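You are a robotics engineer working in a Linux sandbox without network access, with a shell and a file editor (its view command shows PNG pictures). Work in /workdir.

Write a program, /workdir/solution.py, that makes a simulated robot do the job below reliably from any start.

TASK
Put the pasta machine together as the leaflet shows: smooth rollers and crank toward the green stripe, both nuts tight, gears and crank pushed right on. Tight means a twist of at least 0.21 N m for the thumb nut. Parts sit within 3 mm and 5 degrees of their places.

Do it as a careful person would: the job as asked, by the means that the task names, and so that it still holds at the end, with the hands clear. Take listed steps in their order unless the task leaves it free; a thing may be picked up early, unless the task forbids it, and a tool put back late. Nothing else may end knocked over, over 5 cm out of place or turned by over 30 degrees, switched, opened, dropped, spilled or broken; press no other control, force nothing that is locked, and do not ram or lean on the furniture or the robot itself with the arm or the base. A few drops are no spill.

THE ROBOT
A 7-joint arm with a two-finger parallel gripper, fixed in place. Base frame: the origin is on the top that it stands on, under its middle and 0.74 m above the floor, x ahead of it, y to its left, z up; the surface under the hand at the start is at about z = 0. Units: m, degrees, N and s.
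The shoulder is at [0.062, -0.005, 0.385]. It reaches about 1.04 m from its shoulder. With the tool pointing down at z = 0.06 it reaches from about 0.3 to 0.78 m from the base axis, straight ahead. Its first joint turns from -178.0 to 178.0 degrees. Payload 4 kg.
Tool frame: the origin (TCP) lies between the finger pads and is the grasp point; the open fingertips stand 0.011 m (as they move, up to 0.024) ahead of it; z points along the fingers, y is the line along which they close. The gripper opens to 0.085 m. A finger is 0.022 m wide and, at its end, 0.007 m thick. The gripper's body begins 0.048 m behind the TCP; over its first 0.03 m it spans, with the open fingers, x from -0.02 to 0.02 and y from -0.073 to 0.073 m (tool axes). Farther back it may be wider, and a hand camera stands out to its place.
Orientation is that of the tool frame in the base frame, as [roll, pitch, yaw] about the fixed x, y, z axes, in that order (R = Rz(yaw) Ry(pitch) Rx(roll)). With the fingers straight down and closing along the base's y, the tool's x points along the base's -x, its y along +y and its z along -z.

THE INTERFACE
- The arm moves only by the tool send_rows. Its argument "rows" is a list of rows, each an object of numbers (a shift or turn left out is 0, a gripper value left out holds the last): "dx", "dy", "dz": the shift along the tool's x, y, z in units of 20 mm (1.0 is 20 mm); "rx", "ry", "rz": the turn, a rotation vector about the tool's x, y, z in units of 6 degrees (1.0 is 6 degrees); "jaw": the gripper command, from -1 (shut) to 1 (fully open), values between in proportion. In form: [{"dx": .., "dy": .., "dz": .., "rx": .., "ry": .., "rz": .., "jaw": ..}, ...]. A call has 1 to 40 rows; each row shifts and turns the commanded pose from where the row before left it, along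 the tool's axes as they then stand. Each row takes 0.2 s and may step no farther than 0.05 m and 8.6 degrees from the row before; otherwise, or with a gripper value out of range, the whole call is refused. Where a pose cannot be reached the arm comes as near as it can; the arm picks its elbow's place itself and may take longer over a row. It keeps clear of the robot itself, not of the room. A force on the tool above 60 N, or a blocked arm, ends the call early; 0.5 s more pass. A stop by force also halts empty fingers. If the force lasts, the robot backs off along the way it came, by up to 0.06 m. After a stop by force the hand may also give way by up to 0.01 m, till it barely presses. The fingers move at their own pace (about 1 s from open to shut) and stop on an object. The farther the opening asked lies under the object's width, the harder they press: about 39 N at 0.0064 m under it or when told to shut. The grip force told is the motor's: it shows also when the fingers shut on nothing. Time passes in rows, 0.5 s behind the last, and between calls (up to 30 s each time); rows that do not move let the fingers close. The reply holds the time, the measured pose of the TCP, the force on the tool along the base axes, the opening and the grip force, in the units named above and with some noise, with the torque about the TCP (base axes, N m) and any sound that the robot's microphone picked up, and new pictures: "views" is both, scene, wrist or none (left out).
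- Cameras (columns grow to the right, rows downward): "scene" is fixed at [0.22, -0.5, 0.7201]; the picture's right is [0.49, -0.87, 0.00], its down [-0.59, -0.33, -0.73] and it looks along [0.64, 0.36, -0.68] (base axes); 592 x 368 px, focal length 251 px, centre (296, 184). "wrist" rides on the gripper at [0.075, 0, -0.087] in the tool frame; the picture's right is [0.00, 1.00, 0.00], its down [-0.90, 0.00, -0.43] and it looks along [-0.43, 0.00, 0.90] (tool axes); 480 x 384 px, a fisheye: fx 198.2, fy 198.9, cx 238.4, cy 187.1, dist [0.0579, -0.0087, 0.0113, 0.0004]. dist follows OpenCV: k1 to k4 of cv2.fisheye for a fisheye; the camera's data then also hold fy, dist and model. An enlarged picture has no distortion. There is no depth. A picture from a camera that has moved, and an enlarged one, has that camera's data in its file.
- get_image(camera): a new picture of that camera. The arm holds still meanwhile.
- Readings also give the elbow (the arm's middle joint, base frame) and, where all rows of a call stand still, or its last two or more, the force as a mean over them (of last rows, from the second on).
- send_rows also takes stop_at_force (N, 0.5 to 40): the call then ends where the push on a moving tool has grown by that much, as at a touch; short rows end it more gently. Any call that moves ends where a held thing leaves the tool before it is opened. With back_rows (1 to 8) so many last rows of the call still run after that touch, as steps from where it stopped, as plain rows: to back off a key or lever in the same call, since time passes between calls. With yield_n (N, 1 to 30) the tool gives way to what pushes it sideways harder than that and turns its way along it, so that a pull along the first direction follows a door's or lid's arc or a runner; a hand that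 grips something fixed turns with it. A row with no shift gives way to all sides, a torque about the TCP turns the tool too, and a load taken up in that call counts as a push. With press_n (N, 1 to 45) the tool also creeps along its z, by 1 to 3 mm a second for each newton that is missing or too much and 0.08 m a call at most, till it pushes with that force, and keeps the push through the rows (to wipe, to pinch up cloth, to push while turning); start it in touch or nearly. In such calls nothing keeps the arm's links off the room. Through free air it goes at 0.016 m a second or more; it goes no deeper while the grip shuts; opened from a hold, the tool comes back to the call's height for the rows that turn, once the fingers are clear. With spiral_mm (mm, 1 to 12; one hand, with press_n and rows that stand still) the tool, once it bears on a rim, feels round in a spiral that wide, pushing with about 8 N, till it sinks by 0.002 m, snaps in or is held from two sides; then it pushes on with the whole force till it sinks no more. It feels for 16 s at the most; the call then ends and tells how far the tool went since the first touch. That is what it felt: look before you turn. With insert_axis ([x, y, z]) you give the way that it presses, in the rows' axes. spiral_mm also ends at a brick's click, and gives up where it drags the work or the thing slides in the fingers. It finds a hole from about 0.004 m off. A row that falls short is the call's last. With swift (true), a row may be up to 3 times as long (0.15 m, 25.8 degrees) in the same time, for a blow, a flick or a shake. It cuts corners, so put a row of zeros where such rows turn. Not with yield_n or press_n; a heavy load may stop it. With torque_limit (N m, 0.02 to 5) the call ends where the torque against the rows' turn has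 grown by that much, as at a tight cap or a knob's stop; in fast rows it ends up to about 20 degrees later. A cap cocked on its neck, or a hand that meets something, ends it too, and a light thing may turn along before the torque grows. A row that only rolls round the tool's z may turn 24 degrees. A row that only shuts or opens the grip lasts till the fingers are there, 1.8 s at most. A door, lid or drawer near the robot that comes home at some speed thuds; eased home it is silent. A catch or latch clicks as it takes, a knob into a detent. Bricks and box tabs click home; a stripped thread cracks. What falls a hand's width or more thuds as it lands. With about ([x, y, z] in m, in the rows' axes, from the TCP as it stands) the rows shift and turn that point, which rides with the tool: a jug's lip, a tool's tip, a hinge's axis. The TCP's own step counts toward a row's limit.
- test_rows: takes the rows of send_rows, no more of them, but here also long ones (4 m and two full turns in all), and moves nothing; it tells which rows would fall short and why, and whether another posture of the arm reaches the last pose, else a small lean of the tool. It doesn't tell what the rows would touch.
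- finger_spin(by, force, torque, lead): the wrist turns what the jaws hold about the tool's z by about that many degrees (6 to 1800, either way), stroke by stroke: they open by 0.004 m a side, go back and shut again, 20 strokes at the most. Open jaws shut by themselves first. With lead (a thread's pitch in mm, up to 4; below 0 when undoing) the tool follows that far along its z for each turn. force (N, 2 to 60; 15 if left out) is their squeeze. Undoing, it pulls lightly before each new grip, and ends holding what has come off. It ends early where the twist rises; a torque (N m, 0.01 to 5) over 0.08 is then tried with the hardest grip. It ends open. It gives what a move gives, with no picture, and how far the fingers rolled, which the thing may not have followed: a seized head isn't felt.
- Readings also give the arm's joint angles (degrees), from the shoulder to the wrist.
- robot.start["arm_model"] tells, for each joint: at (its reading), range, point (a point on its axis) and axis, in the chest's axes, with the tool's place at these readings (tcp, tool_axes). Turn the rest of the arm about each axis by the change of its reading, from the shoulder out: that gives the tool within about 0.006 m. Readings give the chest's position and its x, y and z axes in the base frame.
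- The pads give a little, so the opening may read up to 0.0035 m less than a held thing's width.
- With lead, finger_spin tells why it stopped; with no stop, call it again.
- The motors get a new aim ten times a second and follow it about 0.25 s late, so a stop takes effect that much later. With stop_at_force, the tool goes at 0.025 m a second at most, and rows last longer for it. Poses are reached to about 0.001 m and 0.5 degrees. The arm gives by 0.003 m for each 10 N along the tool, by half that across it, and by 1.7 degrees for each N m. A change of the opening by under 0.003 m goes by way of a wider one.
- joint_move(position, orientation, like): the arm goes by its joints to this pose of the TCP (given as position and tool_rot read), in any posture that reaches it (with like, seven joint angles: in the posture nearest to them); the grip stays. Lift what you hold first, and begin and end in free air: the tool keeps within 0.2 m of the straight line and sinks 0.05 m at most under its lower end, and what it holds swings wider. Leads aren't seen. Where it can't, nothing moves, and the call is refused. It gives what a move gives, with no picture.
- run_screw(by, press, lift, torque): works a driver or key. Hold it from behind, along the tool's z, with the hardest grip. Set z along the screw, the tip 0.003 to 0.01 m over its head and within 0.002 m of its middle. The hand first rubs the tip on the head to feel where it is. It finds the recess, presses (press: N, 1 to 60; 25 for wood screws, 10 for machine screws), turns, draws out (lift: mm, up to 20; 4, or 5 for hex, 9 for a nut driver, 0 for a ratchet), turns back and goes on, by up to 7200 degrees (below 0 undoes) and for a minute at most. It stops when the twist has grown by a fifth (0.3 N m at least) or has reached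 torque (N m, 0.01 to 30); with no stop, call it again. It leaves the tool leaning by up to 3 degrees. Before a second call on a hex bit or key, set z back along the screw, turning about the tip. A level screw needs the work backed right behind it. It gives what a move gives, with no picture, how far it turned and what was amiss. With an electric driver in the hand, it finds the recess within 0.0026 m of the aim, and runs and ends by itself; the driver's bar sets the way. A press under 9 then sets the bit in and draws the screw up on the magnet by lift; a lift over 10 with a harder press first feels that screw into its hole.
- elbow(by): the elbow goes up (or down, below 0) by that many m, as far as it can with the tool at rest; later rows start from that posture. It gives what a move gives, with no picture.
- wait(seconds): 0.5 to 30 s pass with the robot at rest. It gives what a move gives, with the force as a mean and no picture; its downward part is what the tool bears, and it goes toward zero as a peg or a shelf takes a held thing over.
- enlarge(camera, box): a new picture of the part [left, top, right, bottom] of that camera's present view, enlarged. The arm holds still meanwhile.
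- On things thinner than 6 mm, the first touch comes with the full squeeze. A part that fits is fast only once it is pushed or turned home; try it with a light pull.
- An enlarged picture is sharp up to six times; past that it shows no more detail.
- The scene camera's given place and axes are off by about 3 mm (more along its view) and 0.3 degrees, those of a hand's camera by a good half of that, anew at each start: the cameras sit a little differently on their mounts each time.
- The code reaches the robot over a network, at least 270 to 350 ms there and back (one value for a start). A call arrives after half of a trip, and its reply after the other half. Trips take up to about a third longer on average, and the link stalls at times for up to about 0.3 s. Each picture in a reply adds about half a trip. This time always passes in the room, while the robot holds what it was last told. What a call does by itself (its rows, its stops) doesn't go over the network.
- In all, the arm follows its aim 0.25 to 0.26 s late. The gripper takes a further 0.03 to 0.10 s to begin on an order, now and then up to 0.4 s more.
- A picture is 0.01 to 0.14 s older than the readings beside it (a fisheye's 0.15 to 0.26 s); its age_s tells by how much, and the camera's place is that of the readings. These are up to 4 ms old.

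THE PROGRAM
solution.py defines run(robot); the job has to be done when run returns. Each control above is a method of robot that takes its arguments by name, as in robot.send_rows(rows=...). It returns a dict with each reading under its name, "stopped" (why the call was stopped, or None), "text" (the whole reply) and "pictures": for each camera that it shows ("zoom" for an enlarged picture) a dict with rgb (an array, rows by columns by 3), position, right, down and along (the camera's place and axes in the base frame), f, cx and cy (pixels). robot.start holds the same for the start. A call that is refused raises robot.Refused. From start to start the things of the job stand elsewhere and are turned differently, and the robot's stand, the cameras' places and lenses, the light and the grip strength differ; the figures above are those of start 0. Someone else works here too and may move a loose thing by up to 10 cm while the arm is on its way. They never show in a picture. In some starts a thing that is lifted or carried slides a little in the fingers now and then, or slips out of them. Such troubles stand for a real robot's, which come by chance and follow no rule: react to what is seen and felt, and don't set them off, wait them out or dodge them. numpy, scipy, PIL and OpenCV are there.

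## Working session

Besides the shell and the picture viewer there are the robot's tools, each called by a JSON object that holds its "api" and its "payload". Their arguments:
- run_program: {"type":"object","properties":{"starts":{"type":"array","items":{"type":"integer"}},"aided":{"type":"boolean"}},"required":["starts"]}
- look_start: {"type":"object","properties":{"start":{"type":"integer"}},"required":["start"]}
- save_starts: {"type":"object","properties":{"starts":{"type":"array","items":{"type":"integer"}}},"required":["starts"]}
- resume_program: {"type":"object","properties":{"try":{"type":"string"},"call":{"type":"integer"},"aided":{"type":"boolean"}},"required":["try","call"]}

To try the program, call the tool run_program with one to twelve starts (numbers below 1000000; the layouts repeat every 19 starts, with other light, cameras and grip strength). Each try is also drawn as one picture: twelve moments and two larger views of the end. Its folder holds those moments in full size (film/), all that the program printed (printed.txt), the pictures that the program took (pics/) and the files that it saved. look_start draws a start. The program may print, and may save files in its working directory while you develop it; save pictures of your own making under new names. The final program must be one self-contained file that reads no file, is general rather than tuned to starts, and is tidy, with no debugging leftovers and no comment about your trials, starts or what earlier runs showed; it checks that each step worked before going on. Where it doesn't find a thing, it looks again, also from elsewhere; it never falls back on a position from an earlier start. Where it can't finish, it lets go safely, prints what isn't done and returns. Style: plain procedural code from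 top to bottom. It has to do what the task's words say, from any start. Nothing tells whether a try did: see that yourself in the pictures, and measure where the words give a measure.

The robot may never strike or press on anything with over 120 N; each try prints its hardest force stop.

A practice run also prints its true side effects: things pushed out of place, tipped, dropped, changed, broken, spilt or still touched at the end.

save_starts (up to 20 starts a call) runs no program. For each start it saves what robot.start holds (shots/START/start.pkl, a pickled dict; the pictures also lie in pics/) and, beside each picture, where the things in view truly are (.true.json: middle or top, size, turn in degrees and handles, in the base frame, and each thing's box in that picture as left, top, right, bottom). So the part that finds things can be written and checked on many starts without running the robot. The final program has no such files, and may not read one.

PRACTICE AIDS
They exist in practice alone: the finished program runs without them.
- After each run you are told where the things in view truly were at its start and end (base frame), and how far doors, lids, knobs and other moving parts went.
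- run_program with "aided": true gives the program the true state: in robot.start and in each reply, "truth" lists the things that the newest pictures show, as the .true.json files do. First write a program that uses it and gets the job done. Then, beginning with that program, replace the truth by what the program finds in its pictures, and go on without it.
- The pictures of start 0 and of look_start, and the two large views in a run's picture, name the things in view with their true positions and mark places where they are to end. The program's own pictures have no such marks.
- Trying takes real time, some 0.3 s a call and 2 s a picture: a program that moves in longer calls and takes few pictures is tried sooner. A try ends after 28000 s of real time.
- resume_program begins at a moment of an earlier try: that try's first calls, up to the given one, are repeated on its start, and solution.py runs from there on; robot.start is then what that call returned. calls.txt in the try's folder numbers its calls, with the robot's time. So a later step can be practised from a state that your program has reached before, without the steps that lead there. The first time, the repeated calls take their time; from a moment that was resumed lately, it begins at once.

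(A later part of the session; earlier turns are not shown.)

```bash
cd /workdir; cat src/g_survey.py src/h_plan.py
```

```text
# ---------------------------------------------------------------- finding the loose parts
# The pictures are spread out on a level plane and searched for each part's colour and outline.

CELL = 0.002
COUNTS = {"frame": 2, "chute": 1, "smooth": 2, "grooved": 2, "bar": 2, "tie": 1, "nut": 2, "gear": 4, "crank": 1,
          "leaflet": 1}
# For each kind: the level to look at, its patches (colour, x range, y range or colour, radius), the yaws to try.
LOOKS = {"frame": (120, [("red", (-9, 9), (-62, 62))], range(0, 180, 5)),
         "chute": (4, [("grey", (-64, 64), (-55, 55))], range(0, 180, 5)),
         "smooth": (12, [("metal", (-71, 71), (-12, 12)), ("metal", (-108, 108), (-4, 4))], range(0, 180, 3)),
         "grooved": (12, [("metal", (-108, 108), (-4, 4)), ("brass", (-71, 71), (-12, 12))], range(0, 180, 3)),
         "bar": (20, [("dark", (-8, 8), (-62, 62))], range(0, 180, 5)),
         "tie": (12, [("metal", (-94, 94), (-9, 9))], range(0, 180, 3)),
         "nut": (12, [("brass", 14), ("hole", 4)], [0]),
         "gear": (12, [("ivory", 11), ("hole", 4)], [0]),
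         "wheel": (20, [("ivory", (-7, 7), (-11, 11))], range(0, 180, 15)),
         "crank": (12, [("metal", (0, 28), (-10, 10)), ("metal", (23, 28), (10, 78)), ("any", (28, 78), (60, 80))],
                   range(0, 360, 6)),
         "leaflet": (4, [("metal", (-210, 210), (0, 40))], range(-20, 21, 2))}


def open_sight(view):
    """Where a view is not taken up by the hand, the robot's stand or the machine."""
    camera = camera_of(view)
    columns, rows = np.meshgrid(np.arange(0, view["rgb"].shape[1], 4) + 1.5, np.arange(0, view["rgb"].shape[0], 4) + 1.5)
    rays = np.dstack([(np.dstack([columns, rows]) - view["middle"]) / view["f"], np.ones_like(rows)]).reshape(-1, 3)
    far = apply(camera, 1.5 * unit(rays))
    blocked = behind_hand(view, far) | hidden(far, camera[:3, 3], [box_solid(b) for b in STAND], -0.002)
    for part in S["parts"]:
        if part["fitted"]:
            back = inv(part["pose"])
            blocked |= hidden(apply(back, far), apply(back, camera[:3, 3]), SHAPES[part["kind"]]["solids"], -0.003)
    return cv2.resize(1 - blocked.reshape(rows.shape).astype(np.float32), view["rgb"].shape[1::-1]) > 0.99


def spread_out(views, sights, window, height):
    """The views as one picture of a level plane in the machine's axes, and where that was seen."""
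    x, y = np.meshgrid(np.arange(*window[0], CELL), np.arange(*window[1], CELL))
    points = apply(S["table"], np.dstack([x, y, np.full_like(x, height)]))
    total, weights = np.zeros(x.shape + (3,)), np.zeros(x.shape)
    for view, sight in zip(views, sights):
        local = apply(inv(camera_of(view)), points)
        pixels = project(view, local)
        rim = cv2.distanceTransform(np.pad(sight[1:-1, 1:-1], 1).astype(np.uint8), cv2.DIST_L2, 3)
        steep = (camera_of(view)[2, 3] - height) / np.linalg.norm(local, axis=2)
        weight = np.clip(sample(rim, pixels) / 15, 0, 1) ** 2 * (local[..., 2] > 0.05) * steep**40
        total += weight[..., None] * sample(cv2.GaussianBlur(view["rgb"], (0, 0), 0.7), pixels)
        weights += weight
    return (total / (weights[..., None] + 1e-30)).astype(np.float32), weights > 1e-14


def ramp(value, low, high):
    return np.clip((value - low) / (high - low), 0, 1)


def colours(plan, seen):
    """How well each spot fits each colour, judged against the wood round it."""
    r, g, b = np.moveaxis(np.log(plan + 6), 2, 0)
    tints = np.dstack([r - g, g - b, g])
    warm = seen & (r - b > 0.2) & (r - g < 0.45)
    if "wood" not in S:
        S["wood"] = np.median(tints[warm], axis=0)
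    off = np.abs(tints - S["wood"])
    wood = (seen & (off[..., 0] < 0.09) & (off[..., 1] < 0.13)).astype(np.float32)
    share = cv2.blur(wood, (45, 45))[..., None]
    tints = tints - (cv2.blur(tints * wood[..., None], (45, 45)) + 0.01 * S["wood"]) / (share + 0.01)
    redder, yellower, lighter = np.moveaxis(tints * seen[..., None], 2, 0)
    red, grey = ramp(redder, 0.3, 0.6), ramp(-redder - yellower, 0.1, 0.3)
    dark = grey * ramp(-lighter, 0.35, 0.75)
    hole = ramp(cv2.blur(g, (9, 9)) - g, 0.05, 0.3)
    return {"red": red, "grey": grey, "dark": dark, "metal": grey - 0.6 * dark, "hole": hole, "any": np.ones_like(g),
            "brass": ramp(yellower, 0.15, 0.4) * ramp(yellower - redder, 0, 0.2),
            "ivory": ramp(-redder, 0.04, 0.12) * ramp(lighter, -0.35, -0.05)}


def layers_of(views, window):
    """For each level, the colours and the edges in a window of the table."""
    layers = {"corner": np.array(window)[:, 0]}
    sights = [open_sight(view) for view in views]
    for level in (4, 12, 20, 120):
        plan, seen = spread_out(views, sights, window, level * MM)
        edges = edge_field(np.sqrt(plan + 4) * 10) * cv2.erode(seen * 1.0, np.ones((5, 5)))[..., None]
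        layers[level] = dict(colours(plan, seen), straight=edges[..., 0], slanted=edges[..., 1], seen=seen)
    layers[120]["red"] *= layers[12]["red"]
    return layers


def stencils(patches, yaw, cell):
    """Weights for each colour (for it inside its patches, against it round the part) and for the outline."""
    half = int((max(np.hypot(np.abs(p[1]).max(), np.abs(p[-1]).max()) for p in patches) + 12) / cell)
    steps = np.arange(-half, half + 1) * cell
    x, y, _ = np.moveaxis(np.dstack(np.meshgrid(steps, steps, [0])) @ turn(Z, yaw)[:3, :3], 2, 0)
    inner, beyond = {}, np.full(x.shape, 1e3)
    for colour, *size in patches:
        if len(size) == 1:
            out = np.hypot(x, y) - size[0]
        else:
            out = np.maximum(np.maximum(size[0][0] - x, x - size[0][1]), np.maximum(size[1][0] - y, y - size[1][1]))
        inner = {name: np.minimum(weight, ramp(out, -1, 1)) for name, weight in inner.items()}
        inner[colour] = np.maximum(inner.get(colour, 0), ramp(-out, -1, 1))
        beyond = np.minimum(beyond, out)
    rim = ramp(beyond, 1, 3) * ramp(-beyond, -11, -9)
    named = [name for name in inner if name != "any"]
    shares = np.sqrt([inner[name].sum() for name in named])
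    tints = {name: share / shares.sum() * (inner[name] / inner[name].sum() - (name != "hole") * rim / rim.sum())
             for name, share in zip(named, shares)}
    gy, gx = np.gradient(ramp(beyond, -cell / 2, cell / 2))
    length = (gx * gx + gy * gy).sum()
    return tints, {"straight": (gx * gx - gy * gy) / length, "slanted": 2 * gx * gy / length}


def likeness(layers, kind, yaws):
    """For each spot of the window, how much it looks like the kind at its best yaw; that yaw; the spots' spacing."""
    level, patches, every_yaw = LOOKS[kind]
    coarse = len(every_yaw) > 1
    images = {name: (cv2.pyrDown(image) if coarse else cv2.GaussianBlur(image, (0, 0), 0.6))
              for name, image in ((name, image.astype(np.float32)) for name, image in layers[level].items())}
    best, best_yaw = np.zeros(images["seen"].shape), np.zeros(images["seen"].shape)
    for yaw in yaws:
        tint, edge = (sum(cv2.filter2D(images[name], -1, weights.astype(np.float32), borderType=cv2.BORDER_CONSTANT)
                          for name, weights in group.items())
                      for group in stencils(patches, yaw, CELL / MM * (1 + coarse)))
        score = np.sqrt(np.clip(tint, 0, 1) * np.clip(edge + 0.15, 0, 1))
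        best_yaw[score > best] = yaw
        best = np.maximum(best, score)
    return best, best_yaw, CELL * (1 + coarse)


def candidates(layers, kind):
    """The likeliest places of a kind in the window, as (score, kind, pose)."""
    best, best_yaw, cell = likeness(layers, kind, LOOKS[kind][2])
    found = []
    while best.max() > 0.3 and len(found) < 60:
        row, column = np.unravel_index(best.argmax(), best.shape)
        T = flat(*(layers["corner"] + cell * np.array([column, row])), best_yaw[row, column])
        found.append((best[row, column], kind, S["table"] @ T))
        cv2.circle(best, (int(column), int(row)), int(0.02 / cell), 0, -1)
    return found


def footprint(kind, T):
    """A part's boxes pressed flat on the table, to tell whether two things would be in one place."""
    boxes = np.array(SHAPES[kind]["boxes"][:1 if kind == "leaflet" else None])
    boxes[:, :, 2] = 0, 0.02
    return placed(T, boxes)


def choose(found, wanted, present):
    """The best of the candidates that are wanted and lie where nothing else does."""
    taken = [footprint(part["kind"], part["pose"]) for part in present]
    chosen = []
    for score, kind, T in sorted(found, key=lambda item: (item[1] != "leaflet", -item[0])):
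        if sum(part["kind"] == kind for part in chosen) < wanted.get(kind, 0):
            if clearance(footprint(kind, T), joined(taken)) > -0.004:
                chosen.append({"kind": kind, "pose": T, "score": score, "fitted": False})
                taken.append(footprint(kind, T))
    return chosen


def middle_of(part):
    corners = corners_of(SHAPES[part["kind"]], part["pose"])
    return (corners.min(0) + corners.max(0)) / 2


def others_than(part):
    near = [other for other in S["parts"] if np.linalg.norm(other["pose"][:2, 3] - part["pose"][:2, 3]) < 0.25]
    return [other for other in near if other is not part and other is not S["held"]]


def free_on_table(kind):
    return ON_TABLE[:2] if kind in ("nut", "gear") else ON_TABLE


def refine(part, views):
    """Fit a part on the table to views from afar; returns the share of its edges that they show."""
    shape, others, free = SHAPES[part["kind"]], others_than(part), free_on_table(part["kind"])
    starts = [part["pose"]] + [part["pose"] @ turn(Z, 90)] * (part["kind"] == "chute")
    if len(free) == 3:
        reach = 0.012 if part["kind"] == "chute" else 0.006
        starts = [slide_to_edges(shape, T, views, (span(reach, 0.002), span(reach, 0.002), span(0.06, 0.015)), free, others, 1.5)
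                  for T in starts]
    part["pose"], share = max((fit(shape, T, views, free, others, (4, 3, 2, 2)) for T in starts), key=lambda result: result[1])
    return share


def views_of(part, views):
    """The two views that look most steeply down on a part."""
    middle = middle_of(part)
    showing = [view for view in views if inside(view, project(view, apply(inv(camera_of(view)), middle)), 10)]
    return sorted(showing, key=lambda view: unit(middle - camera_of(view)[:3, 3])[2])[:2]


def look_at_table(spot, half, height=0.44, name="survey"):
    """A picture from above of the table round a spot, or None where the hand cannot get over it."""
    out = spot[:2] - SHOULDER[:2]
    for nearest in (0.32, 0.4):
        for swing in (0, -15, 15):
            aim = SHOULDER * [1, 1, 0] + apply(turn(Z, swing), np.r_[unit(out), 0]) * max(np.linalg.norm(out), nearest)
            T = look_from(aim, height, height - 0.12)
            if T is not None:
                travel(T)
                around = np.arange(12) * np.pi / 6
                return photograph(spot + half * np.c_[np.cos(around), np.sin(around), 0 * around], name)
    return None


def take_stock(views):
    """Replace the list of loose things by what the views show."""
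    fitted = [part for part in S["parts"] if part["fitted"]]
    wanted = {kind: count - sum(part["kind"] == kind for part in fitted) for kind, count in COUNTS.items()}
    layers = layers_of(views, ((-0.62, 0.62), (-0.3, 0.34)))
    loose = choose([item for kind in wanted if wanted[kind] for item in candidates(layers, kind)], wanted, fitted)
    S["parts"] = fitted + loose
    for part in loose:
        if part["kind"] != "leaflet":
            refine(part, views_of(part, views))


def survey(offset=0.0):
    """Look over the whole table and list what lies on it."""
    set_gap(0.085)
    spots = [(x, -0.15) for x in (-0.39, -0.13, 0.13, 0.39)] + [(x, 0.13) for x in (0.39, 0.13, -0.13, -0.39)]
    views = [look_at_table(apply(S["table"], (x + offset, y + offset / 2, 0)), 0.2) for x, y in spots]
    take_stock([view for view in views if view is not None])


def still_there(layers, part):
    """Whether the colours and edges round a part's last known place show it there; true where that is out of sight."""
    T = inv(S["table"]) @ part["pose"]
    corners = apply(inv(S["table"]), corners_of(SHAPES[part["kind"]], part["pose"]))[:, :2]
    columns, rows = np.round((corners - layers["corner"]) / CELL).astype(int).T
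    seen = layers[12]["seen"]
    if min(columns.min(), rows.min()) < 0 or columns.max() >= seen.shape[1] or rows.max() >= seen.shape[0]:
        return True
    if seen[rows, columns].mean() < 0.9:
        return True
    score, _, cell = likeness(layers, part["kind"], [heading(T)])
    column, row = np.round((T[:2, 3] - layers["corner"]) / cell).astype(int)
    log("   still", part["kind"], "%.2f" % score[max(row - 1, 0):row + 2, max(column - 1, 0):column + 2].max())
    return score[max(row - 1, 0):row + 2, max(column - 1, 0):column + 2].max() > 0.33


def look_again(part):
    """Look down on a part and its neighbours and follow any that were moved; returns the view, or None if one is lost."""
    middle = middle_of(part) * [1, 1, 0]
    view = look_at_table(middle, 0.19, 0.38, "again")
    if view is None:
        return None
    x, y, _ = apply(inv(S["table"]), middle)
    layers = layers_of([view], ((x - 0.22, x + 0.22), (y - 0.22, y + 0.22)))
    near = [other for other in S["parts"] if not other["fitted"] and other["kind"] != "leaflet"
            and np.linalg.norm(middle_of(other)[:2] - middle[:2]) < 0.15]
    for other in near:
        in_the_open = not any(hidden(apply(inv(o["pose"]), [middle_of(other)]), apply(inv(o["pose"]), camera_of(view)[:3, 3]),
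                                     SHAPES[o["kind"]]["solids"], -0.012)[0] for o in others_than(other))
        if (other is part or in_the_open) and not still_there(layers, other):
            found = choose(candidates(layers, other["kind"]), {other["kind"]: 1}, [o for o in S["parts"] if o is not other])
            log("   moved", other["kind"], [(f["score"], fmt(f["pose"])) for f in found])
            if not found or found[0]["score"] < 0.42:
                return None
            other["pose"] = found[0]["pose"]
            refine(other, [view])
    return view


# ---------------------------------------------------------------- choosing how to hold a part
# A grasp is the tool's pose in the part's axes, with the width held and a cost.
# It tilts about the line along which the fingers close, and leans across that line.

TILTS = (0, 10, -10, 20, -20, 30, -30, 38, -38, 45, -45, 52, -52)
BACK, OPEN, FLOOR = 0.06, 0.008, 1.6
PAD = np.stack(np.meshgrid(span(0.011, 0.001), [0], np.arange(-0.03, 0.0005, 0.001)), -1).reshape(-1, 3)


def grasp(cost, width, tip):
    return {"cost": cost, "width": width * MM, "pose": tip @ shift(z=-fingertip(width * MM))}


def pinch(cost, width, x, y, yaw, tilt, low, high, lean=0):
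    """A grasp on two flat sides, with the pads bearing between two heights round x, y (mm)."""
    G = turn(Z, yaw) @ turn(X, lean) @ DOWN @ turn(Y, tilt)
    pad = apply(G, PAD)
    rise = low * MM - pad[:, 2].min() + abs(G[2, 1]) * ((width * MM + OPEN) / 2 + 0.007)
    bearing = pad[pad[:, 2] + rise <= max(high * MM, pad[:, 2].min() + rise)].mean(0)
    return [grasp(cost + abs(tilt) + 4 * abs(lean), width, shift(x * MM - bearing[0], y * MM - bearing[1], rise) @ G)]


def clasp(cost, width, x, y, yaw, tilt, past, lean=0):
    """A grasp on something round that lies along x, with the fingertips about so many mm past its axis, if there is one."""
    radius = width / 2 * MM
    G = turn(Z, yaw) @ DOWN @ turn(Y, tilt)
    pad = apply(G, PAD)
    slant = 0.008 * abs(G[0, 2])
    deep = min(past * MM + slant, radius - FLOOR * MM - (radius + OPEN / 2 + 0.007) * abs(np.sin(np.radians(lean))))
    if deep < 0.0035 + slant / 2:
        return []
    rise = -deep - pad[:, 2].min()
    bearing = pad[np.abs(pad[:, 2] + rise) < 0.001].mean(0)
    tip = shift(x * MM, y * MM, radius) @ turn(X, lean) @ shift(-bearing[0], 0, rise) @ G
    return [grasp(cost + abs(tilt) + abs(lean), width, tip)]


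def tipping(cost, yaw, tilt):
    """A slanting grasp on a gear that keeps the fingers off the table, lying as well as on its rim."""
    G = DOWN @ turn(Y, tilt)
    sine, cosine = np.abs(G[[0, 2], 2])
    tip = shift(np.sign(G[0, 2]) * (12 - FLOOR - 11 * cosine) * MM, 0, (FLOOR + 11 * sine) * MM)
    return dict(grasp(cost, 24, turn(Z, yaw) @ tip @ G), lying=ON_RIM @ turn(Z, 180 * (G[0, 2] < 0) - yaw))


def by_cost(ways):
    return sorted(ways, key=lambda way: way["cost"])


def grasps(kind):
    """The ways to hold a part so that it can be fitted, the cheapest first."""
    ways = []
    for tilt in TILTS:
        for yaw in (0, 180):
            if kind == "frame":
                ways += pinch(0, 16, 0, 0, yaw + 90, tilt, 100, 124) + pinch(8, 16, 0, 0, yaw + 90, tilt, 108, 124)
            elif kind == "bar":
                ways += pinch(0, 16, 0, 0, yaw + 90, tilt, 14.8, 22.5)
            elif kind == "tie":
                ways += pinch(0, 18, 0, 0, yaw, tilt, FLOOR, 10)
            elif kind == "chute":
                for x in (0, -12, 12, -24, 24):
                    ways += pinch(abs(x), 12, x, 0, yaw, tilt, 47, 62)
            elif kind in ("smooth", "grooved"):
                for lean in (0, -9, 9):
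                    ways += clasp(0, 24, 0, 0, yaw, tilt, 6, lean) + clasp(2, 24, 0, 0, yaw, tilt, 4, lean)
            elif kind == "nut" and abs(tilt) <= 0:
                for more in range(0, 180, 18):
                    ways += pinch(0, 27.7, 0, 0, yaw + more, tilt, 3, 14)
            elif kind == "wheel" and tilt == 0:
                ways += clasp(0, 24, -11.5, 0, yaw, 0, 5) + clasp(0, 24, 11.5, 0, yaw, 0, 5)
            elif kind == "crank" and tilt == 0:
                ways += clasp(0, 20, 10, 0, yaw, 0, 5)
    return by_cost(ways)


def shifting_grasps(kind):
    """All the ways to hold a part that only has to go to another spot of the table."""
    sides = {"tie": (18, 0, 1.3, 10), "bar": (16, 90, 10, 22.5), "frame": (16, 90, 100, 124)}
    ways = grasps(kind)
    for tilt in TILTS:
        for yaw in (0, 180):
            if kind in sides:
                width, turned, low, high = sides[kind]
                for lean in (6, -6, 11, -11):
                    ways += pinch(40, width, 0, 0, yaw + turned, tilt, low, high, lean)
            elif kind in ("nut", "gear"):
                for more in range(0, 180, 18):
                    ways += pinch(0, 27.7 if kind == "nut" else 24, 0, 0, yaw + more, tilt, FLOOR, 14)
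            elif kind == "wheel":
                ways += clasp(0, 24, 0, 0, yaw, tilt, 6) + pinch(5, 14, 0, 0, yaw + 90, tilt, 6, 22)
            elif kind == "crank":
                for y in (25, 35, 45):
                    ways += pinch(abs(y - 35) / 3, 5, 25.5, y, yaw + 90, tilt, 4, 16.5)
                for x, y in ((5, 0), (10, 0), (48, 70), (64, 70)):
                    ways += clasp(5, 20, x, y, yaw, tilt, 6)
            elif kind in ("smooth", "grooved"):
                for x, lean in ((-25, 0), (25, 0), (0, 14), (0, -14)):
                    ways += clasp(20, 24, x, 0, yaw, tilt, 6, lean)
    return by_cost(ways)


def astride_fin():
    """Poses and openings with which the fingers stand loosely on both sides of the chute's fin, the least slanting first."""
    for lean in (0, 15, -15, 22, -22, 29, -29, 36, -36):
        gap, slope = 0.024 + abs(lean) * 0.0002, np.radians(lean)
        for tilt in (0, 15, -15, 30, -30):
            height = 0.044 + gap / 2 * abs(np.sin(slope)) + 0.011 * abs(np.sin(np.radians(tilt)))
            for yaw in (0, 180):
                tip = shift(0, 0.006 * np.tan(slope), height) @ turn(X, lean) @ turn(Z, yaw) @ DOWN @ turn(Y, tilt)
                yield tip @ shift(z=-fingertip(gap)), gap


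def room_for(poses, gap, world):
    """The least clearance of the empty hand at the poses, or -1 where the arm cannot take one of them."""
    if any(joints_for(T) is None for T in poses):
        return -1
    room = 0.04
    for T in poses:
        room = min(room, clearance(moving_boxes(T, gap, False), world))
        if room < 0.001:
            break
    return room


def room_to_pick(kind, place, way, world):
    T = place @ way["pose"]
    way_in = [T, T @ shift(z=-0.015), T @ shift(z=-0.035), T @ shift(z=-BACK), shift(z=0.025) @ T]
    room = room_for(way_in, way["width"] + OPEN, world)
    if room < 0.001 or kind not in ("chute", "crank"):
        return room
    return min(room, clearance(placed(T, hand_boxes(way["width"] + OPEN)), placed(place, SHAPES[kind]["boxes"])))


def room_to_put(goal, way, world):
    T = goal["pose"] @ way.get("lying", np.eye(4)) @ way["pose"]
    way_in = [shift(*(goal["entry"] * k)) @ T for k in (0, 0.15, 0.5, 1)] + [T @ shift(z=-0.02), T @ shift(z=-0.04)]
    return room_for(way_in, way["width"] + 0.006, world)


def best_way(part, ways, goals):
    """The cheapest grasp and goal with room at both ends, or None."""
    world = obstacles(part)
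    pairs = sorted((way["cost"] + goal["cost"], i, j) for i, way in enumerate(ways) for j, goal in enumerate(goals))
    at_pick, best = {}, None
    for cost, i, j in pairs:
        if best is not None and cost >= best[0]:
            break
        if i not in at_pick:
            at_pick[i] = room_to_pick(part["kind"], part["pose"], ways[i], world)
        if at_pick[i] < 0.001:
            continue
        room = room_to_put(goals[j], ways[i], world)
        if room >= 0.001:
            ends = part["pose"], goals[j]["pose"] @ ways[i].get("lying", np.eye(4))
            first, last = (joints_for(T @ ways[i]["pose"]) for T in ends)
            cost += max(0.003 - min(room, at_pick[i]), 0) * 2000 + max(abs(first[6]), abs(last[6]), 130) / 8 - 130 / 8
            if best is None or cost < best[0]:
                best = cost, ways[i], dict(goals[j], pose=ends[1], spot=goals[j]["pose"])
    return None if best is None else best[1:]


def can_pick(kind, place, ways, world):
    return any(room_to_pick(kind, place, way, world) >= 0.001 for way in ways)


def suited(kind, goals, world):
    """The cheaper grasps with which a part can be brought to one of the goals."""
    ways = []
    for way in grasps(kind):
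        if ways and way["cost"] > ways[0]["cost"] + 25:
            break
        if any(room_to_put(goal, way, world) >= 0.001 for goal in goals):
            ways.append(way)
    return ways


def goal_at(x, y, z, turned, entry, cost=0.0):
    """A place on the machine (mm, its axes) and the way back out of it, from where the part is brought in."""
    return {"pose": S["machine"] @ shift(x * MM, y * MM, z * MM) @ turned, "cost": cost,
            "entry": S["machine"][:3, :3] @ np.array(entry) * MM}


def room_on_table(points, world):
    """How far each point of the table is from the nearest thing and from the table's front edge."""
    room = apply(inv(S["table"]), points)[..., 1] + 0.245
    for middle, axes, half in zip(*world):
        if middle[2] > 0:
            beyond = np.abs((points - middle * [1, 1, 0]) @ axes.T) - half
            room = np.minimum(room, np.linalg.norm(np.maximum(beyond, 0), axis=-1))
    return room


def free_spots(kind, near, ways, world, count=40):
    """Goals on the open table, within easy reach, from which a part can be taken anew in one of the ways."""
    x, y = np.meshgrid(span(0.55, 0.005), span(0.3, 0.005))
    room = room_on_table(apply(S["table"], np.dstack([x, y, 0 * x])), world).astype(np.float32)
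    rim = outline(SHAPES[kind], Z, 0.01)[0] * [1, 1, 0]
    spots = np.stack(np.meshgrid(span(0.44, 0.02), span(0.2, 0.02), [0]), -1).reshape(-1, 3)
    middles = apply(S["table"], spots)
    out = np.linalg.norm(middles[:, :2] - SHOULDER[:2], axis=1)
    options = []
    for yaw in range(0, 360, 30):
        points = spots[:, None] + apply(turn(Z, yaw), rim - rim.mean(0))
        least = sample(room, (points[..., :2] + [0.55, 0.3]) / 0.005).min(1)
        costs = 250 * np.maximum(0.07 - least, 0) + 40 * np.abs(out - 0.46) + 10 * np.linalg.norm(middles - near, axis=1)
        options += [(costs[i], yaw, i) for i in np.nonzero((least > 0.012) & (out > 0.26) & (out < 0.7))[0]]
    goals, tried = [], []
    for cost, yaw, i in sorted(options):
        if len(goals) < count and len(tried) < 4 * count:
            if all(yaw != other or np.linalg.norm(spots[i] - spot) > 0.05 for other, spot in tried):
                tried.append((yaw, spots[i]))
                T = S["table"] @ flat(*spots[i, :2], yaw) @ shift(*-rim.mean(0))
                if can_pick(kind, T, ways, world):
                    goals.append({"pose": T, "entry": Z * 0.03, "cost": cost})
    return goals
```

```bash
cd /workdir; cat src/i_hand.py src/j_steps.py src/dbg.py m1.py mk.py ed.py
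```

```text
# ---------------------------------------------------------------- taking, checking and letting go

class Dropped(Trouble):
    """The part has left the fingers."""


def loose_parts(kind):
    return [part for part in S["parts"] if part["kind"] == kind and not part["fitted"]]


def take(part, way):
    """Grip a part from the table and lift it; returns whether it is in the hand."""
    kind, G = part["kind"], way["pose"]
    set_gap(way["width"] + OPEN)
    travel(part["pose"] @ G @ shift(z=-BACK))
    before = part["pose"]
    close = photograph(corners_of(SHAPES[kind], before, 0.012), "close_" + kind)
    seen, share = fit_close(kind, before, close, free_on_table(kind), others_than(part))
    log("  close", kind, fmt(inv(before) @ seen), "%.2f" % share)
    if share < 0.4 or apart(before, seen)[0] > 0.005:
        return False
    part["pose"] = seen
    T = seen @ G
    if follow([T @ shift(z=-0.035), T], rest=1, stop_at_force=6) and apart(S["tool"], T)[0] > 0.002:
        follow([T @ shift(z=-BACK)])
        return False
    off = untwist(inv(S["tool"]) @ T) * [1, 0, 1, 0, 1, 0]
    set_gap(0)
    S["held"], S["grip"], S["width"] = part, twist(off) @ inv(G), way["width"]
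    if holding():
        follow([shift(z=0.025) @ S["tool"]], step=0.008)
    if holding():
        return True
    let_go(0.02)
    return False


def holding():
    return -0.004 < S["gap"] - S["width"] < 0.0025


def still_holding():
    if not holding():
        raise Dropped("it slipped from the fingers")


def let_go(opening=0.006):
    """Open the fingers a little and draw them back."""
    set_gap(S["width"] + opening)
    S["held"] = None
    follow([S["tool"] @ shift(z=-0.04)], step=0.012)


def check_grip():
    """Measure from a picture how the held part sits between the fingers, and follow it where it has slid."""
    part = S["held"]
    T = S["tool"] @ S["grip"]
    view = photograph(corners_of(SHAPES[part["kind"]], T, 0.008), "held_" + part["kind"])
    pads = inv(T) @ tool_of(view) @ shift(z=fingertip(S["gap"]) - 0.006)
    x, y, z = pads[:3, :3].T
    free = np.array([np.r_[x, 0, 0, 0], np.r_[z, 0, 0, 0], np.r_[np.cross(pads[:3, 3], y), y]])
    seen, share = fit_close(part["kind"], T, view, free)
    slid = untwist(inv(pads) @ inv(T) @ seen @ pads)
    log("  held", part["kind"], fmt(twist(slid)), "%.2f" % share)
    if share > 0.45 and (abs(slid[0]) > 0.0012 or abs(slid[2]) > 0.002 or abs(slid[4]) > np.radians(1.5)):
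        S["grip"] = inv(tool_of(view)) @ seen
        log("  SLID")


def entry_of(goal):
    return shift(*goal["entry"]) @ goal["pose"] @ inv(S["grip"])


def bring(goal):
    """Carry the held part to where it enters its goal."""
    travel(entry_of(goal))
    still_holding()
    check_grip()
    settle(entry_of(goal))


def set_down(goal):
    """Put the held part on the table."""
    bring(goal)
    follow([shift(z=0.004) @ goal["pose"] @ inv(S["grip"])], step=0.005, stop_at_force=4)
    follow([shift(z=-0.001) @ goal["pose"] @ inv(S["grip"])], step=0.001, stop_at_force=2)
    part = S["held"]
    let_go(OPEN)
    part["pose"] = goal["spot"]


def in_sight(part):
    """Look at a part anew; returns whether it was seen well."""
    view = look_again(part)
    return view is not None and refine(part, [view]) > 0.35


def shift_aside(part, ways, world):
    """Move a part to a free spot from which it can be taken in one of the ways; returns whether that could be tried."""
    kind = part["kind"]
    plan = best_way(part, shifting_grasps(kind), free_spots(kind, part["pose"][:3, 3], ways, world))
    log("stage", kind, plan and (fmt(plan[0]["pose"] @ DOWN), fmt(inv(S["machine"]) @ plan[1]["pose"])))
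    if plan is not None and take(part, plan[0]):
        set_down(plan[1])
    return plan is not None


def stand_up(part, ways, world):
    """Tip a gear onto its rim at a free spot; returns whether that could be tried."""
    slants = [tipping(cost, yaw, tilt) for tilt, cost in ((-50, 0), (-44, 4), (42, 10), (48, 10)) for yaw in range(0, 360, 20)]
    plan = best_way(part, slants, free_spots("wheel", part["pose"][:3, 3], ways, world))
    log("stand", plan and (fmt(plan[0]["pose"] @ DOWN), fmt(inv(S["machine"]) @ plan[1]["spot"])))
    if plan is not None and take(part, plan[0]):
        set_down(plan[1])
        part["kind"] = "wheel"
    return plan is not None


def slide_chute(part, ways, world):
    """Slide the chute over the table by its fin till it can be taken; returns whether that could be tried."""
    options = [(far * side, grips) for grips in (ways, grasps("chute")) for far in np.arange(0.03, 0.22, 0.015) for side in (1, -1)]
    for far, grips in options:
        path = [part["pose"] @ shift(y=k) for k in np.linspace(0, far, 7)]
        eaves = [apply(T, [(x, y, 0) for x in span(0.064, 0.016) for y in (-0.055, 0.055)]) for T in path[1:]]
        ends = [path[-1] @ shift(y=-k * np.sign(far)) for k in (0, 0.012)]
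        if room_on_table(np.array(eaves), world).min() < 0.004 or not all(can_pick("chute", T, grips, world) for T in ends):
            continue
        for G, gap in astride_fin():
            hands = [T @ G for T in path]
            if room_for(hands + [hands[k] @ shift(z=-BACK) for k in (0, -1)], gap, world) < 0.004:
                continue
            log("stage drag%d" % (far * 1000), fmt(G @ DOWN))
            set_gap(gap)
            travel(hands[0] @ shift(z=-BACK))
            if not follow([hands[0]], step=0.005, stop_at_force=5):
                follow([hands[-1]], step=0.005, stop_at_force=12)
                part["pose"] = shift(*(S["tool"] - hands[0])[:2, 3]) @ part["pose"] @ shift(y=-0.005 * np.sign(far))
            follow([S["tool"] @ shift(z=-0.04)], step=0.012)
            return True
    return False


def fetch(kind, goals):
    """Take a part of a kind so that it can go to one of the goals, by way of a free spot if need be; returns that goal."""
    awkward = []
    for attempt in range(10):
        parts = loose_parts(kind) + (loose_parts("gear") if kind == "wheel" else [])
        parts.sort(key=lambda part: (part["kind"] != kind, np.linalg.norm(part["pose"][:2, 3] - goals[0]["pose"][:2, 3])))
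        parts = [part for part in parts if not any(part is other for other in awkward)]
        if not parts or not in_sight(parts[0]):
            survey(0.02 * (attempt % 3))
            continue
        part, world = parts[0], obstacles(parts[0])
        plan = best_way(part, grasps(kind), goals) if part["kind"] == kind else None
        log("plan", kind, fmt(inv(S["machine"]) @ part["pose"]), plan and (fmt(plan[0]["pose"] @ DOWN), fmt(inv(S["machine"]) @ plan[1]["pose"])))
        if plan is not None:
            if take(part, plan[0]):
                return plan[1]
            continue
        ways = suited(kind, goals, world)
        if part["kind"] == "gear":
            tried = stand_up(part, ways, world) or shift_aside(part, shifting_grasps("gear")[:1], world)
        else:
            tried = shift_aside(part, ways, world) or kind == "chute" and slide_chute(part, ways, world)
        if not tried:
            awkward.append(part)
    raise Trouble("it could not be taken")


# ---------------------------------------------------------------- the leaflet's steps

STUD_TOP, SHAFT_END, FRAME_FACE, AXIS = 170, 108, 88, 115
BOTH_WAYS = (np.eye(4), turn(Z, 180))
# The parts in the leaflet's order, with their places on the base (mm; x along the rollers, y away from the stripe).
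BUILD = [("frame", -80, 0, 10), ("frame", 80, 0, 10), ("chute", 0, 0, 10), ("smooth", 0, -47, 103), ("smooth", 0, -22, 103),
         ("grooved", 0, 22, 103), ("grooved", 0, 47, 103), ("bar", -80, 0, 120.5), ("bar", 80, 0, 120.5), ("tie", 0, 0, 143),
         ("nut", -80, 0, 153), ("nut", 80, 0, 153), ("wheel", -95, -47, 103), ("wheel", -95, -22, 103),
         ("wheel", -95, 22, 103), ("wheel", -95, 47, 103), ("crank", 88, -47, 105)]


def make_room(step):
    """Shift each part that the next one on the machine would shut in, while it can still be reached."""
    built = [placed(S["machine"] @ shift(x * MM, y * MM, z * MM), SHAPES[kind]["boxes"]) for kind, x, y, z in BUILD]
    ground = [placed(np.eye(4), [TABLE] + STAND), placed(S["machine"], SHAPES["base"]["boxes"])]
    for kind in sorted({kind.replace("wheel", "gear") for kind, *place in BUILD[step + 1:]}):
        ways = [way for way in shifting_grasps(kind) if way["cost"] < 55]
        for part in loose_parts(kind):
            now, then = (can_pick(kind, part["pose"], ways, joined(ground + built[:n])) for n in (step, step + 1))
            if now and not then and in_sight(part):
                shift_aside(part, [way for way in ways if way["cost"] < 15], joined([obstacles(part)] + built))


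def height_over(goal):
    """How far the held part still is from its goal, along the way in."""
    return ((S["tool"] @ S["grip"])[:3, 3] - goal["pose"][:3, 3]) @ unit(goal["entry"])


def advance(goal, until, force, step=0.005):
    """Move the held part straight along its way in till it is so far from the goal; returns whether it was stopped."""
    move = unit(goal["entry"]) * (until - height_over(goal))
    stopped = follow([shift(*move) @ S["tool"]], step=step, stop_at_force=force)
    still_holding()
    return stopped


def feel_for_hole(goal):
    axis = S["tool"][:3, :3].T @ -unit(goal["entry"])
    send([{"dz": 0.0}] * 10, press_n=8, spiral_mm=3, insert_axis=axis.tolist())
    still_holding()


def slide_in(goal, mouths, slack, beyond=0.003):
    """Move the held part in, slowly past each mouth that it may catch on; returns whether it got to within the slack."""
    for attempt in range(3):
        stopped = None
        for mouth in mouths:
            if not stopped and height_over(goal) > mouth + 0.006:
                stopped = advance(goal, mouth + 0.004, 6)
            if not stopped and height_over(goal) > mouth - 0.002:
                stopped = advance(goal, max(mouth - 0.004, -beyond), 4 + 2 * attempt, 0.0015)
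        log("  in", "%.1f" % (height_over(goal) / MM), bool(stopped))
        if height_over(goal) < slack:
            return True
        if attempt < 2:
            feel_for_hole(goal)
    return False


def insert(goal, mouths, slack=0.0018, beyond=0.003):
    """Bring the held part to its goal; where it catches, back out, look and try again."""
    for attempt in range(3):
        bring(goal)
        if slide_in(goal, mouths, slack, beyond):
            log("  seat", S["held"]["kind"], fmt(inv(goal["pose"]) @ S["tool"] @ S["grip"]))
            return
        advance(goal, np.linalg.norm(goal["entry"]), 25)
    raise Trouble("it did not go in")


def finish(T):
    part = S["held"]
    let_go()
    part["pose"], part["fitted"] = T, True
    return part


def fit_on_studs(kind, x, z):
    """Slide a frame, a bearing bar or the tie bar down the studs."""
    goal = fetch(kind, [goal_at(x, 0, z, turned, (0, 0, STUD_TOP + 8 - z)) for turned in BOTH_WAYS])
    lugs = 13.5 * MM * (kind == "bar")
    insert(goal, [(STUD_TOP - z) * MM - lugs, lugs + 0.002, 0])
    finish(goal["pose"])


def fit_chute():
    goal = fetch("chute", [goal_at(0, 0, 10, turned, (0, 0, 170)) for turned in BOTH_WAYS])
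    insert(goal, [0.004, 0])
    finish(goal["pose"])


def fit_roller(kind, y):
    """Lower a roller into its slots; beside another the hand leans away from that, and lets go a little early if it must."""
    goals = [goal_at(0, y, AXIS + higher, turn(X, roll) @ turned @ shift(z=-0.012), (0, 0, 42 - higher), abs(roll) / 3 + 3 * higher)
             for turned in BOTH_WAYS for roll in (0, -20, -35, -45, -55, 20, 35, 45) for higher in (0, 3, 6)]
    goal = fetch(kind, goals)
    insert(goal, [0.029, 0.02, 0], 0.003, 0.001)
    finish(S["machine"] @ shift(0, y * MM, 0.103))


def fit_nut(x):
    """Set a nut on its stud and spin it down till it is tight."""
    goal = fetch("nut", [goal_at(x, 0, 153, turn(Z, yaw), (0, 0, 25)) for yaw in range(0, 360, 18)])
    insert(goal, [0.017, 0.009], 0.011)
    tight = False
    for attempt in range(5):
        why = note(S["robot"].finger_spin(by=1800, force=20, torque=0.3, lead=1.25))["stopped"] or ""
        log("  nut over", height_over(goal), why)
        slipped_at = re.search(r"about ([\d.]+) N m", why)
        tight = "rose to the torque" in why or (slipped_at and float(slipped_at.group(1)) > 0.25)
        if tight:
            break
    part, S["held"] = S["held"], None
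    follow([S["tool"] @ shift(z=-0.04)], step=0.012)
    part["pose"], part["fitted"] = goal["pose"], True
    if not tight:
        raise Trouble("it did not come tight")


def push_home(side, y, face, home, gap):
    """Push along a shaft with the sides of the fingers; face and home (mm from the middle) are where the part ends now and should."""
    poses = [[S["machine"] @ shift(side * (x + 11) * MM, y * MM, 0.108) @ turn(Z, yaw) @ DOWN @ shift(z=-fingertip(gap))
              for x in (face + 4, home - 4)] for yaw in (0, 180)]
    poses = [pair for pair in poses if all(joints_for(T) is not None for T in pair)]
    if not poses:
        raise Trouble("it cannot be reached to be pushed on")
    outside, inside = min(poses, key=lambda pair: apart(pair[0], S["tool"])[1])
    set_gap(gap)
    travel(shift(z=0.03) @ outside)
    follow([outside], step=0.005, rest=1, stop_at_force=5)
    for force in (5, 8, 11):
        follow([inside], step=0.0015, stop_at_force=force)
        reached = side * apply(inv(S["machine"]), S["tool"][:3, 3])[0] / MM - 11
        log("  pushed to", reached)
        if reached < home + 1.2:
            break
    follow([outside, shift(z=0.04) @ outside], step=0.01)
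    if reached > home + 2:
        raise Trouble("it did not go right on")


def fit_gear(y):
    """Set a gear on the end of its shaft, then push it up to the frame."""
    goal = fetch("wheel", [goal_at(-SHAFT_END - 1, y, AXIS, turned @ shift(z=-0.012), (-15, 0, 0)) for turned in BOTH_WAYS])
    insert(goal, [0.006, 0], -0.001, 0.0025)
    part = finish(goal["pose"])
    push_home(-1, y, SHAFT_END + 8, FRAME_FACE + 14, 0.012)
    part["pose"] = S["machine"] @ shift(-0.095, y * MM, 0.103)


def fit_crank():
    goals = [goal_at(SHAFT_END - depth, -47, AXIS, turn(X, roll) @ shift(z=-0.01), (depth + 10, 0, 0), abs(roll - 22) / 5 - 3 * depth)
             for roll in (16, 22, 28, 34) for depth in (12, 17)]
    goal = S["goal"] = fetch("crank", goals)
    depth = np.linalg.norm(goal["entry"]) - 0.01
    insert(goal, [depth, 0], 0.003, 0.002)
    part = finish(goal["pose"])


def fit_part(kind, x, y, z):
    if kind == "chute":
        fit_chute()
    elif kind in ("smooth", "grooved"):
        fit_roller(kind, y)
    elif kind == "nut":
        fit_nut(x)
    elif kind == "wheel":
        fit_gear(y)
    elif kind == "crank":
        fit_crank()
    else:
        fit_on_studs(kind, x, z)


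import pickle, time as _time
DBG = {"pics": {}, "n": 0, "calls": 0, "t0": _time.time()}
np.set_printoptions(precision=4, suppress=True, linewidth=200)
def log(*a):
    with open("log.txt", "a") as f:
        print(*a, file=f)
def fmt(T):
    return "(%.1f %.1f %.1f | %.1f %.1f %.1f)" % (*(T[:3, 3] * 1000), *Rotation.from_matrix(T[:3, :3]).as_euler("xyz", degrees=True))
def trace(reply):
    T = inv(S["machine"]) @ S["tool"] if "machine" in S else S["tool"]
    R = S["machine"][:3, :3] if "machine" in S else np.eye(3)
    known = ("time_s", "position", "tool_rot", "contact_force", "wrist_torque", "finger_gap", "grasp_force", "joint angles", "elbow", "chest", "joints allow", "mean force")
    extra = [l for l in reply["text"].split("\n") if not l.startswith(known)]
    extra = [l.replace("the force on the tool changed by as much as was asked", "FORCE").split("; the commanded pose")[0].replace("out of reach, approached as far as the arm can", "short") for l in extra]
    log("    #%d t%.0f" % (DBG["calls"], reply["time_s"]), fmt(T @ DOWN), "F", np.round(S["force"] @ R, 1), "M", np.round(np.array(reply["wrist_torque"]) @ R, 2), "g%.1f/%.0f" % (S["gap"] * 1000, reply["grasp_force"]), "q", *np.round(S["joints"]).astype(int), *extra)
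def keep(name, pic, **more):
    DBG["n"] += 1
    DBG["pics"]["%03d_%s" % (DBG["n"], name)] = dict(pic, tool=S["tool"], gap=S["gap"], grip=S.get("grip") if S.get("held") else None,
        parts=[dict(p) for p in S["parts"]], held=S["held"] and S["held"]["kind"], **more)
def dump():
    DBG["pics"]["info"] = {"mount": S["mount"], "machine": S.get("machine"), "wood": S.get("wood"), "truth": S["robot"].start.get("truth")}
    pickle.dump(DBG["pics"], open("pics.pkl", "wb"))
    pickle.dump(DBG.get("marks", {}), open("marks.pkl", "wb"))
def mark(name):
    state = {k: v for k, v in S.items() if k not in ("robot", "reply")}
    state["lens"] = {k: v for k, v in S["lens"].items() if k not in ("rgb", "tones")}
    DBG.setdefault("marks", {})[name] = (DBG["calls"], pickle.dumps(state))
    log("== MARK", name, "call", DBG["calls"], "real %.0f" % (_time.time() - DBG["t0"]))
class Counted:
    def __init__(self, robot): self._r = robot
    def __getattr__(self, name):
        f = getattr(self._r, name)
        if name in ("start", "Refused"): return f
        def g(**k):
            DBG["calls"] += 1
            return f(**k)
        return g
def restore(robot):
    import base64
    S["robot"] = Counted(robot)
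    if "RESUME" not in globals(): return None
    S.update(pickle.loads(base64.b64decode(RESUME[2]))); DBG["calls"] = RESUME[1]
    return RESUME[0]
def snap(name, point=(0, 0, 0.11), half=0.14):
    v = S["scene"]
    px = project(v, apply(inv(v["told"]), apply(S["machine"], point))); d = np.linalg.norm(apply(inv(v["told"]), apply(S["machine"], point)))
    h = half / d * v["f"][0]
    keep(name, S["robot"].enlarge(camera="scene", box=[int(max(px[0]-h,0)), int(max(px[1]-h,0)), int(min(px[0]+h,592)), int(min(px[1]+h,368))])["pictures"]["zoom"])


def setup():
    g = find_base()
    S["parts"] = [{"kind": "base", "pose": g, "fitted": True}, {"kind": "leaflet", "pose": g @ shift(y=0.16), "fitted": False}]
    S["table"] = S["machine"] = S["parts"][0]["pose"] = calibrate(g)
    survey()
    for p in S["parts"]: log("  part", p["kind"], fmt(inv(S["machine"]) @ p["pose"]), "%.2f" % p.get("score", 0))


def step_for(k):
    def step():
        make_room(k)
        fit_part(*BUILD[k])
    return step
NAMES = "frame1 frame2 chute roller1 roller2 roller3 roller4 bar1 bar2 tie nut1 nut2 gear1 gear2 gear3 gear4 crank".split()
STEPS = [("setup", setup)] + [(n, step_for(k)) for k, n in enumerate(NAMES)]


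def run(robot):
    S.update(parts=[], held=None, mount=np.zeros(6))
    first = restore(robot)
    note(robot.start)
    if first is None:
        S["lens"] = view_of(robot.start["pictures"]["wrist"])
        S["scene"] = {k: v for k, v in view_of(robot.start["pictures"]["scene"]).items() if k not in ("rgb", "tones")}
    else:
        S.setdefault("table", S["machine"])
    names = [n for n, f in STEPS]
    try:
        for name, step in STEPS[names.index(first) if first else 0:names.index(LAST) + 1 if "LAST" in globals() else None]:
            mark(name)
            step()
            snap("after_" + name)
        mark("end")
    except Exception as e:
        import traceback
        log("TROUBLE", traceback.format_exc()); print("TROUBLE", name, repr(e))
    dump()
import sys,glob,pickle,base64
# mk.py MAIN [last=NAME] [from=RUN:MARK[:AS]]
s=''.join(open(f).read() for f in sorted(glob.glob('src/[a-z]_*.py'))+['src/dbg.py']+sys.argv[1].split(','))
for a in sys.argv[2:]:
    k,v=a.split('=')
    if k=='last': s+='\nLAST=%r\n'%v
    if k=='from':
        run,name,*rest=v.split(':'); run=sorted(glob.glob('runs/%s*'%run))[-1]
        call,blob=pickle.load(open(run+'/marks.pkl','rb'))[name]
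        s+='\nRESUME=(%r,%d,%r)\n'%(rest[0] if rest else name,call,base64.b64encode(blob).decode()); print('resume try',run[5:],'call',call)
open('solution.py','w').write(s); compile(s,'solution.py','exec')
def sub(f,a,b):
    f='/workdir/'+f; s=open(f).read(); assert s.count(a)==1,(f,a,s.count(a)); open(f,'w').write(s.replace(a,b))
def cut(f,a,b,new):
    f='/workdir/'+f; s=open(f).read(); i=s.index(a); j=s.index(b,i) if b else len(s); open(f,'w').write(s[:i]+new+s[j:])
```

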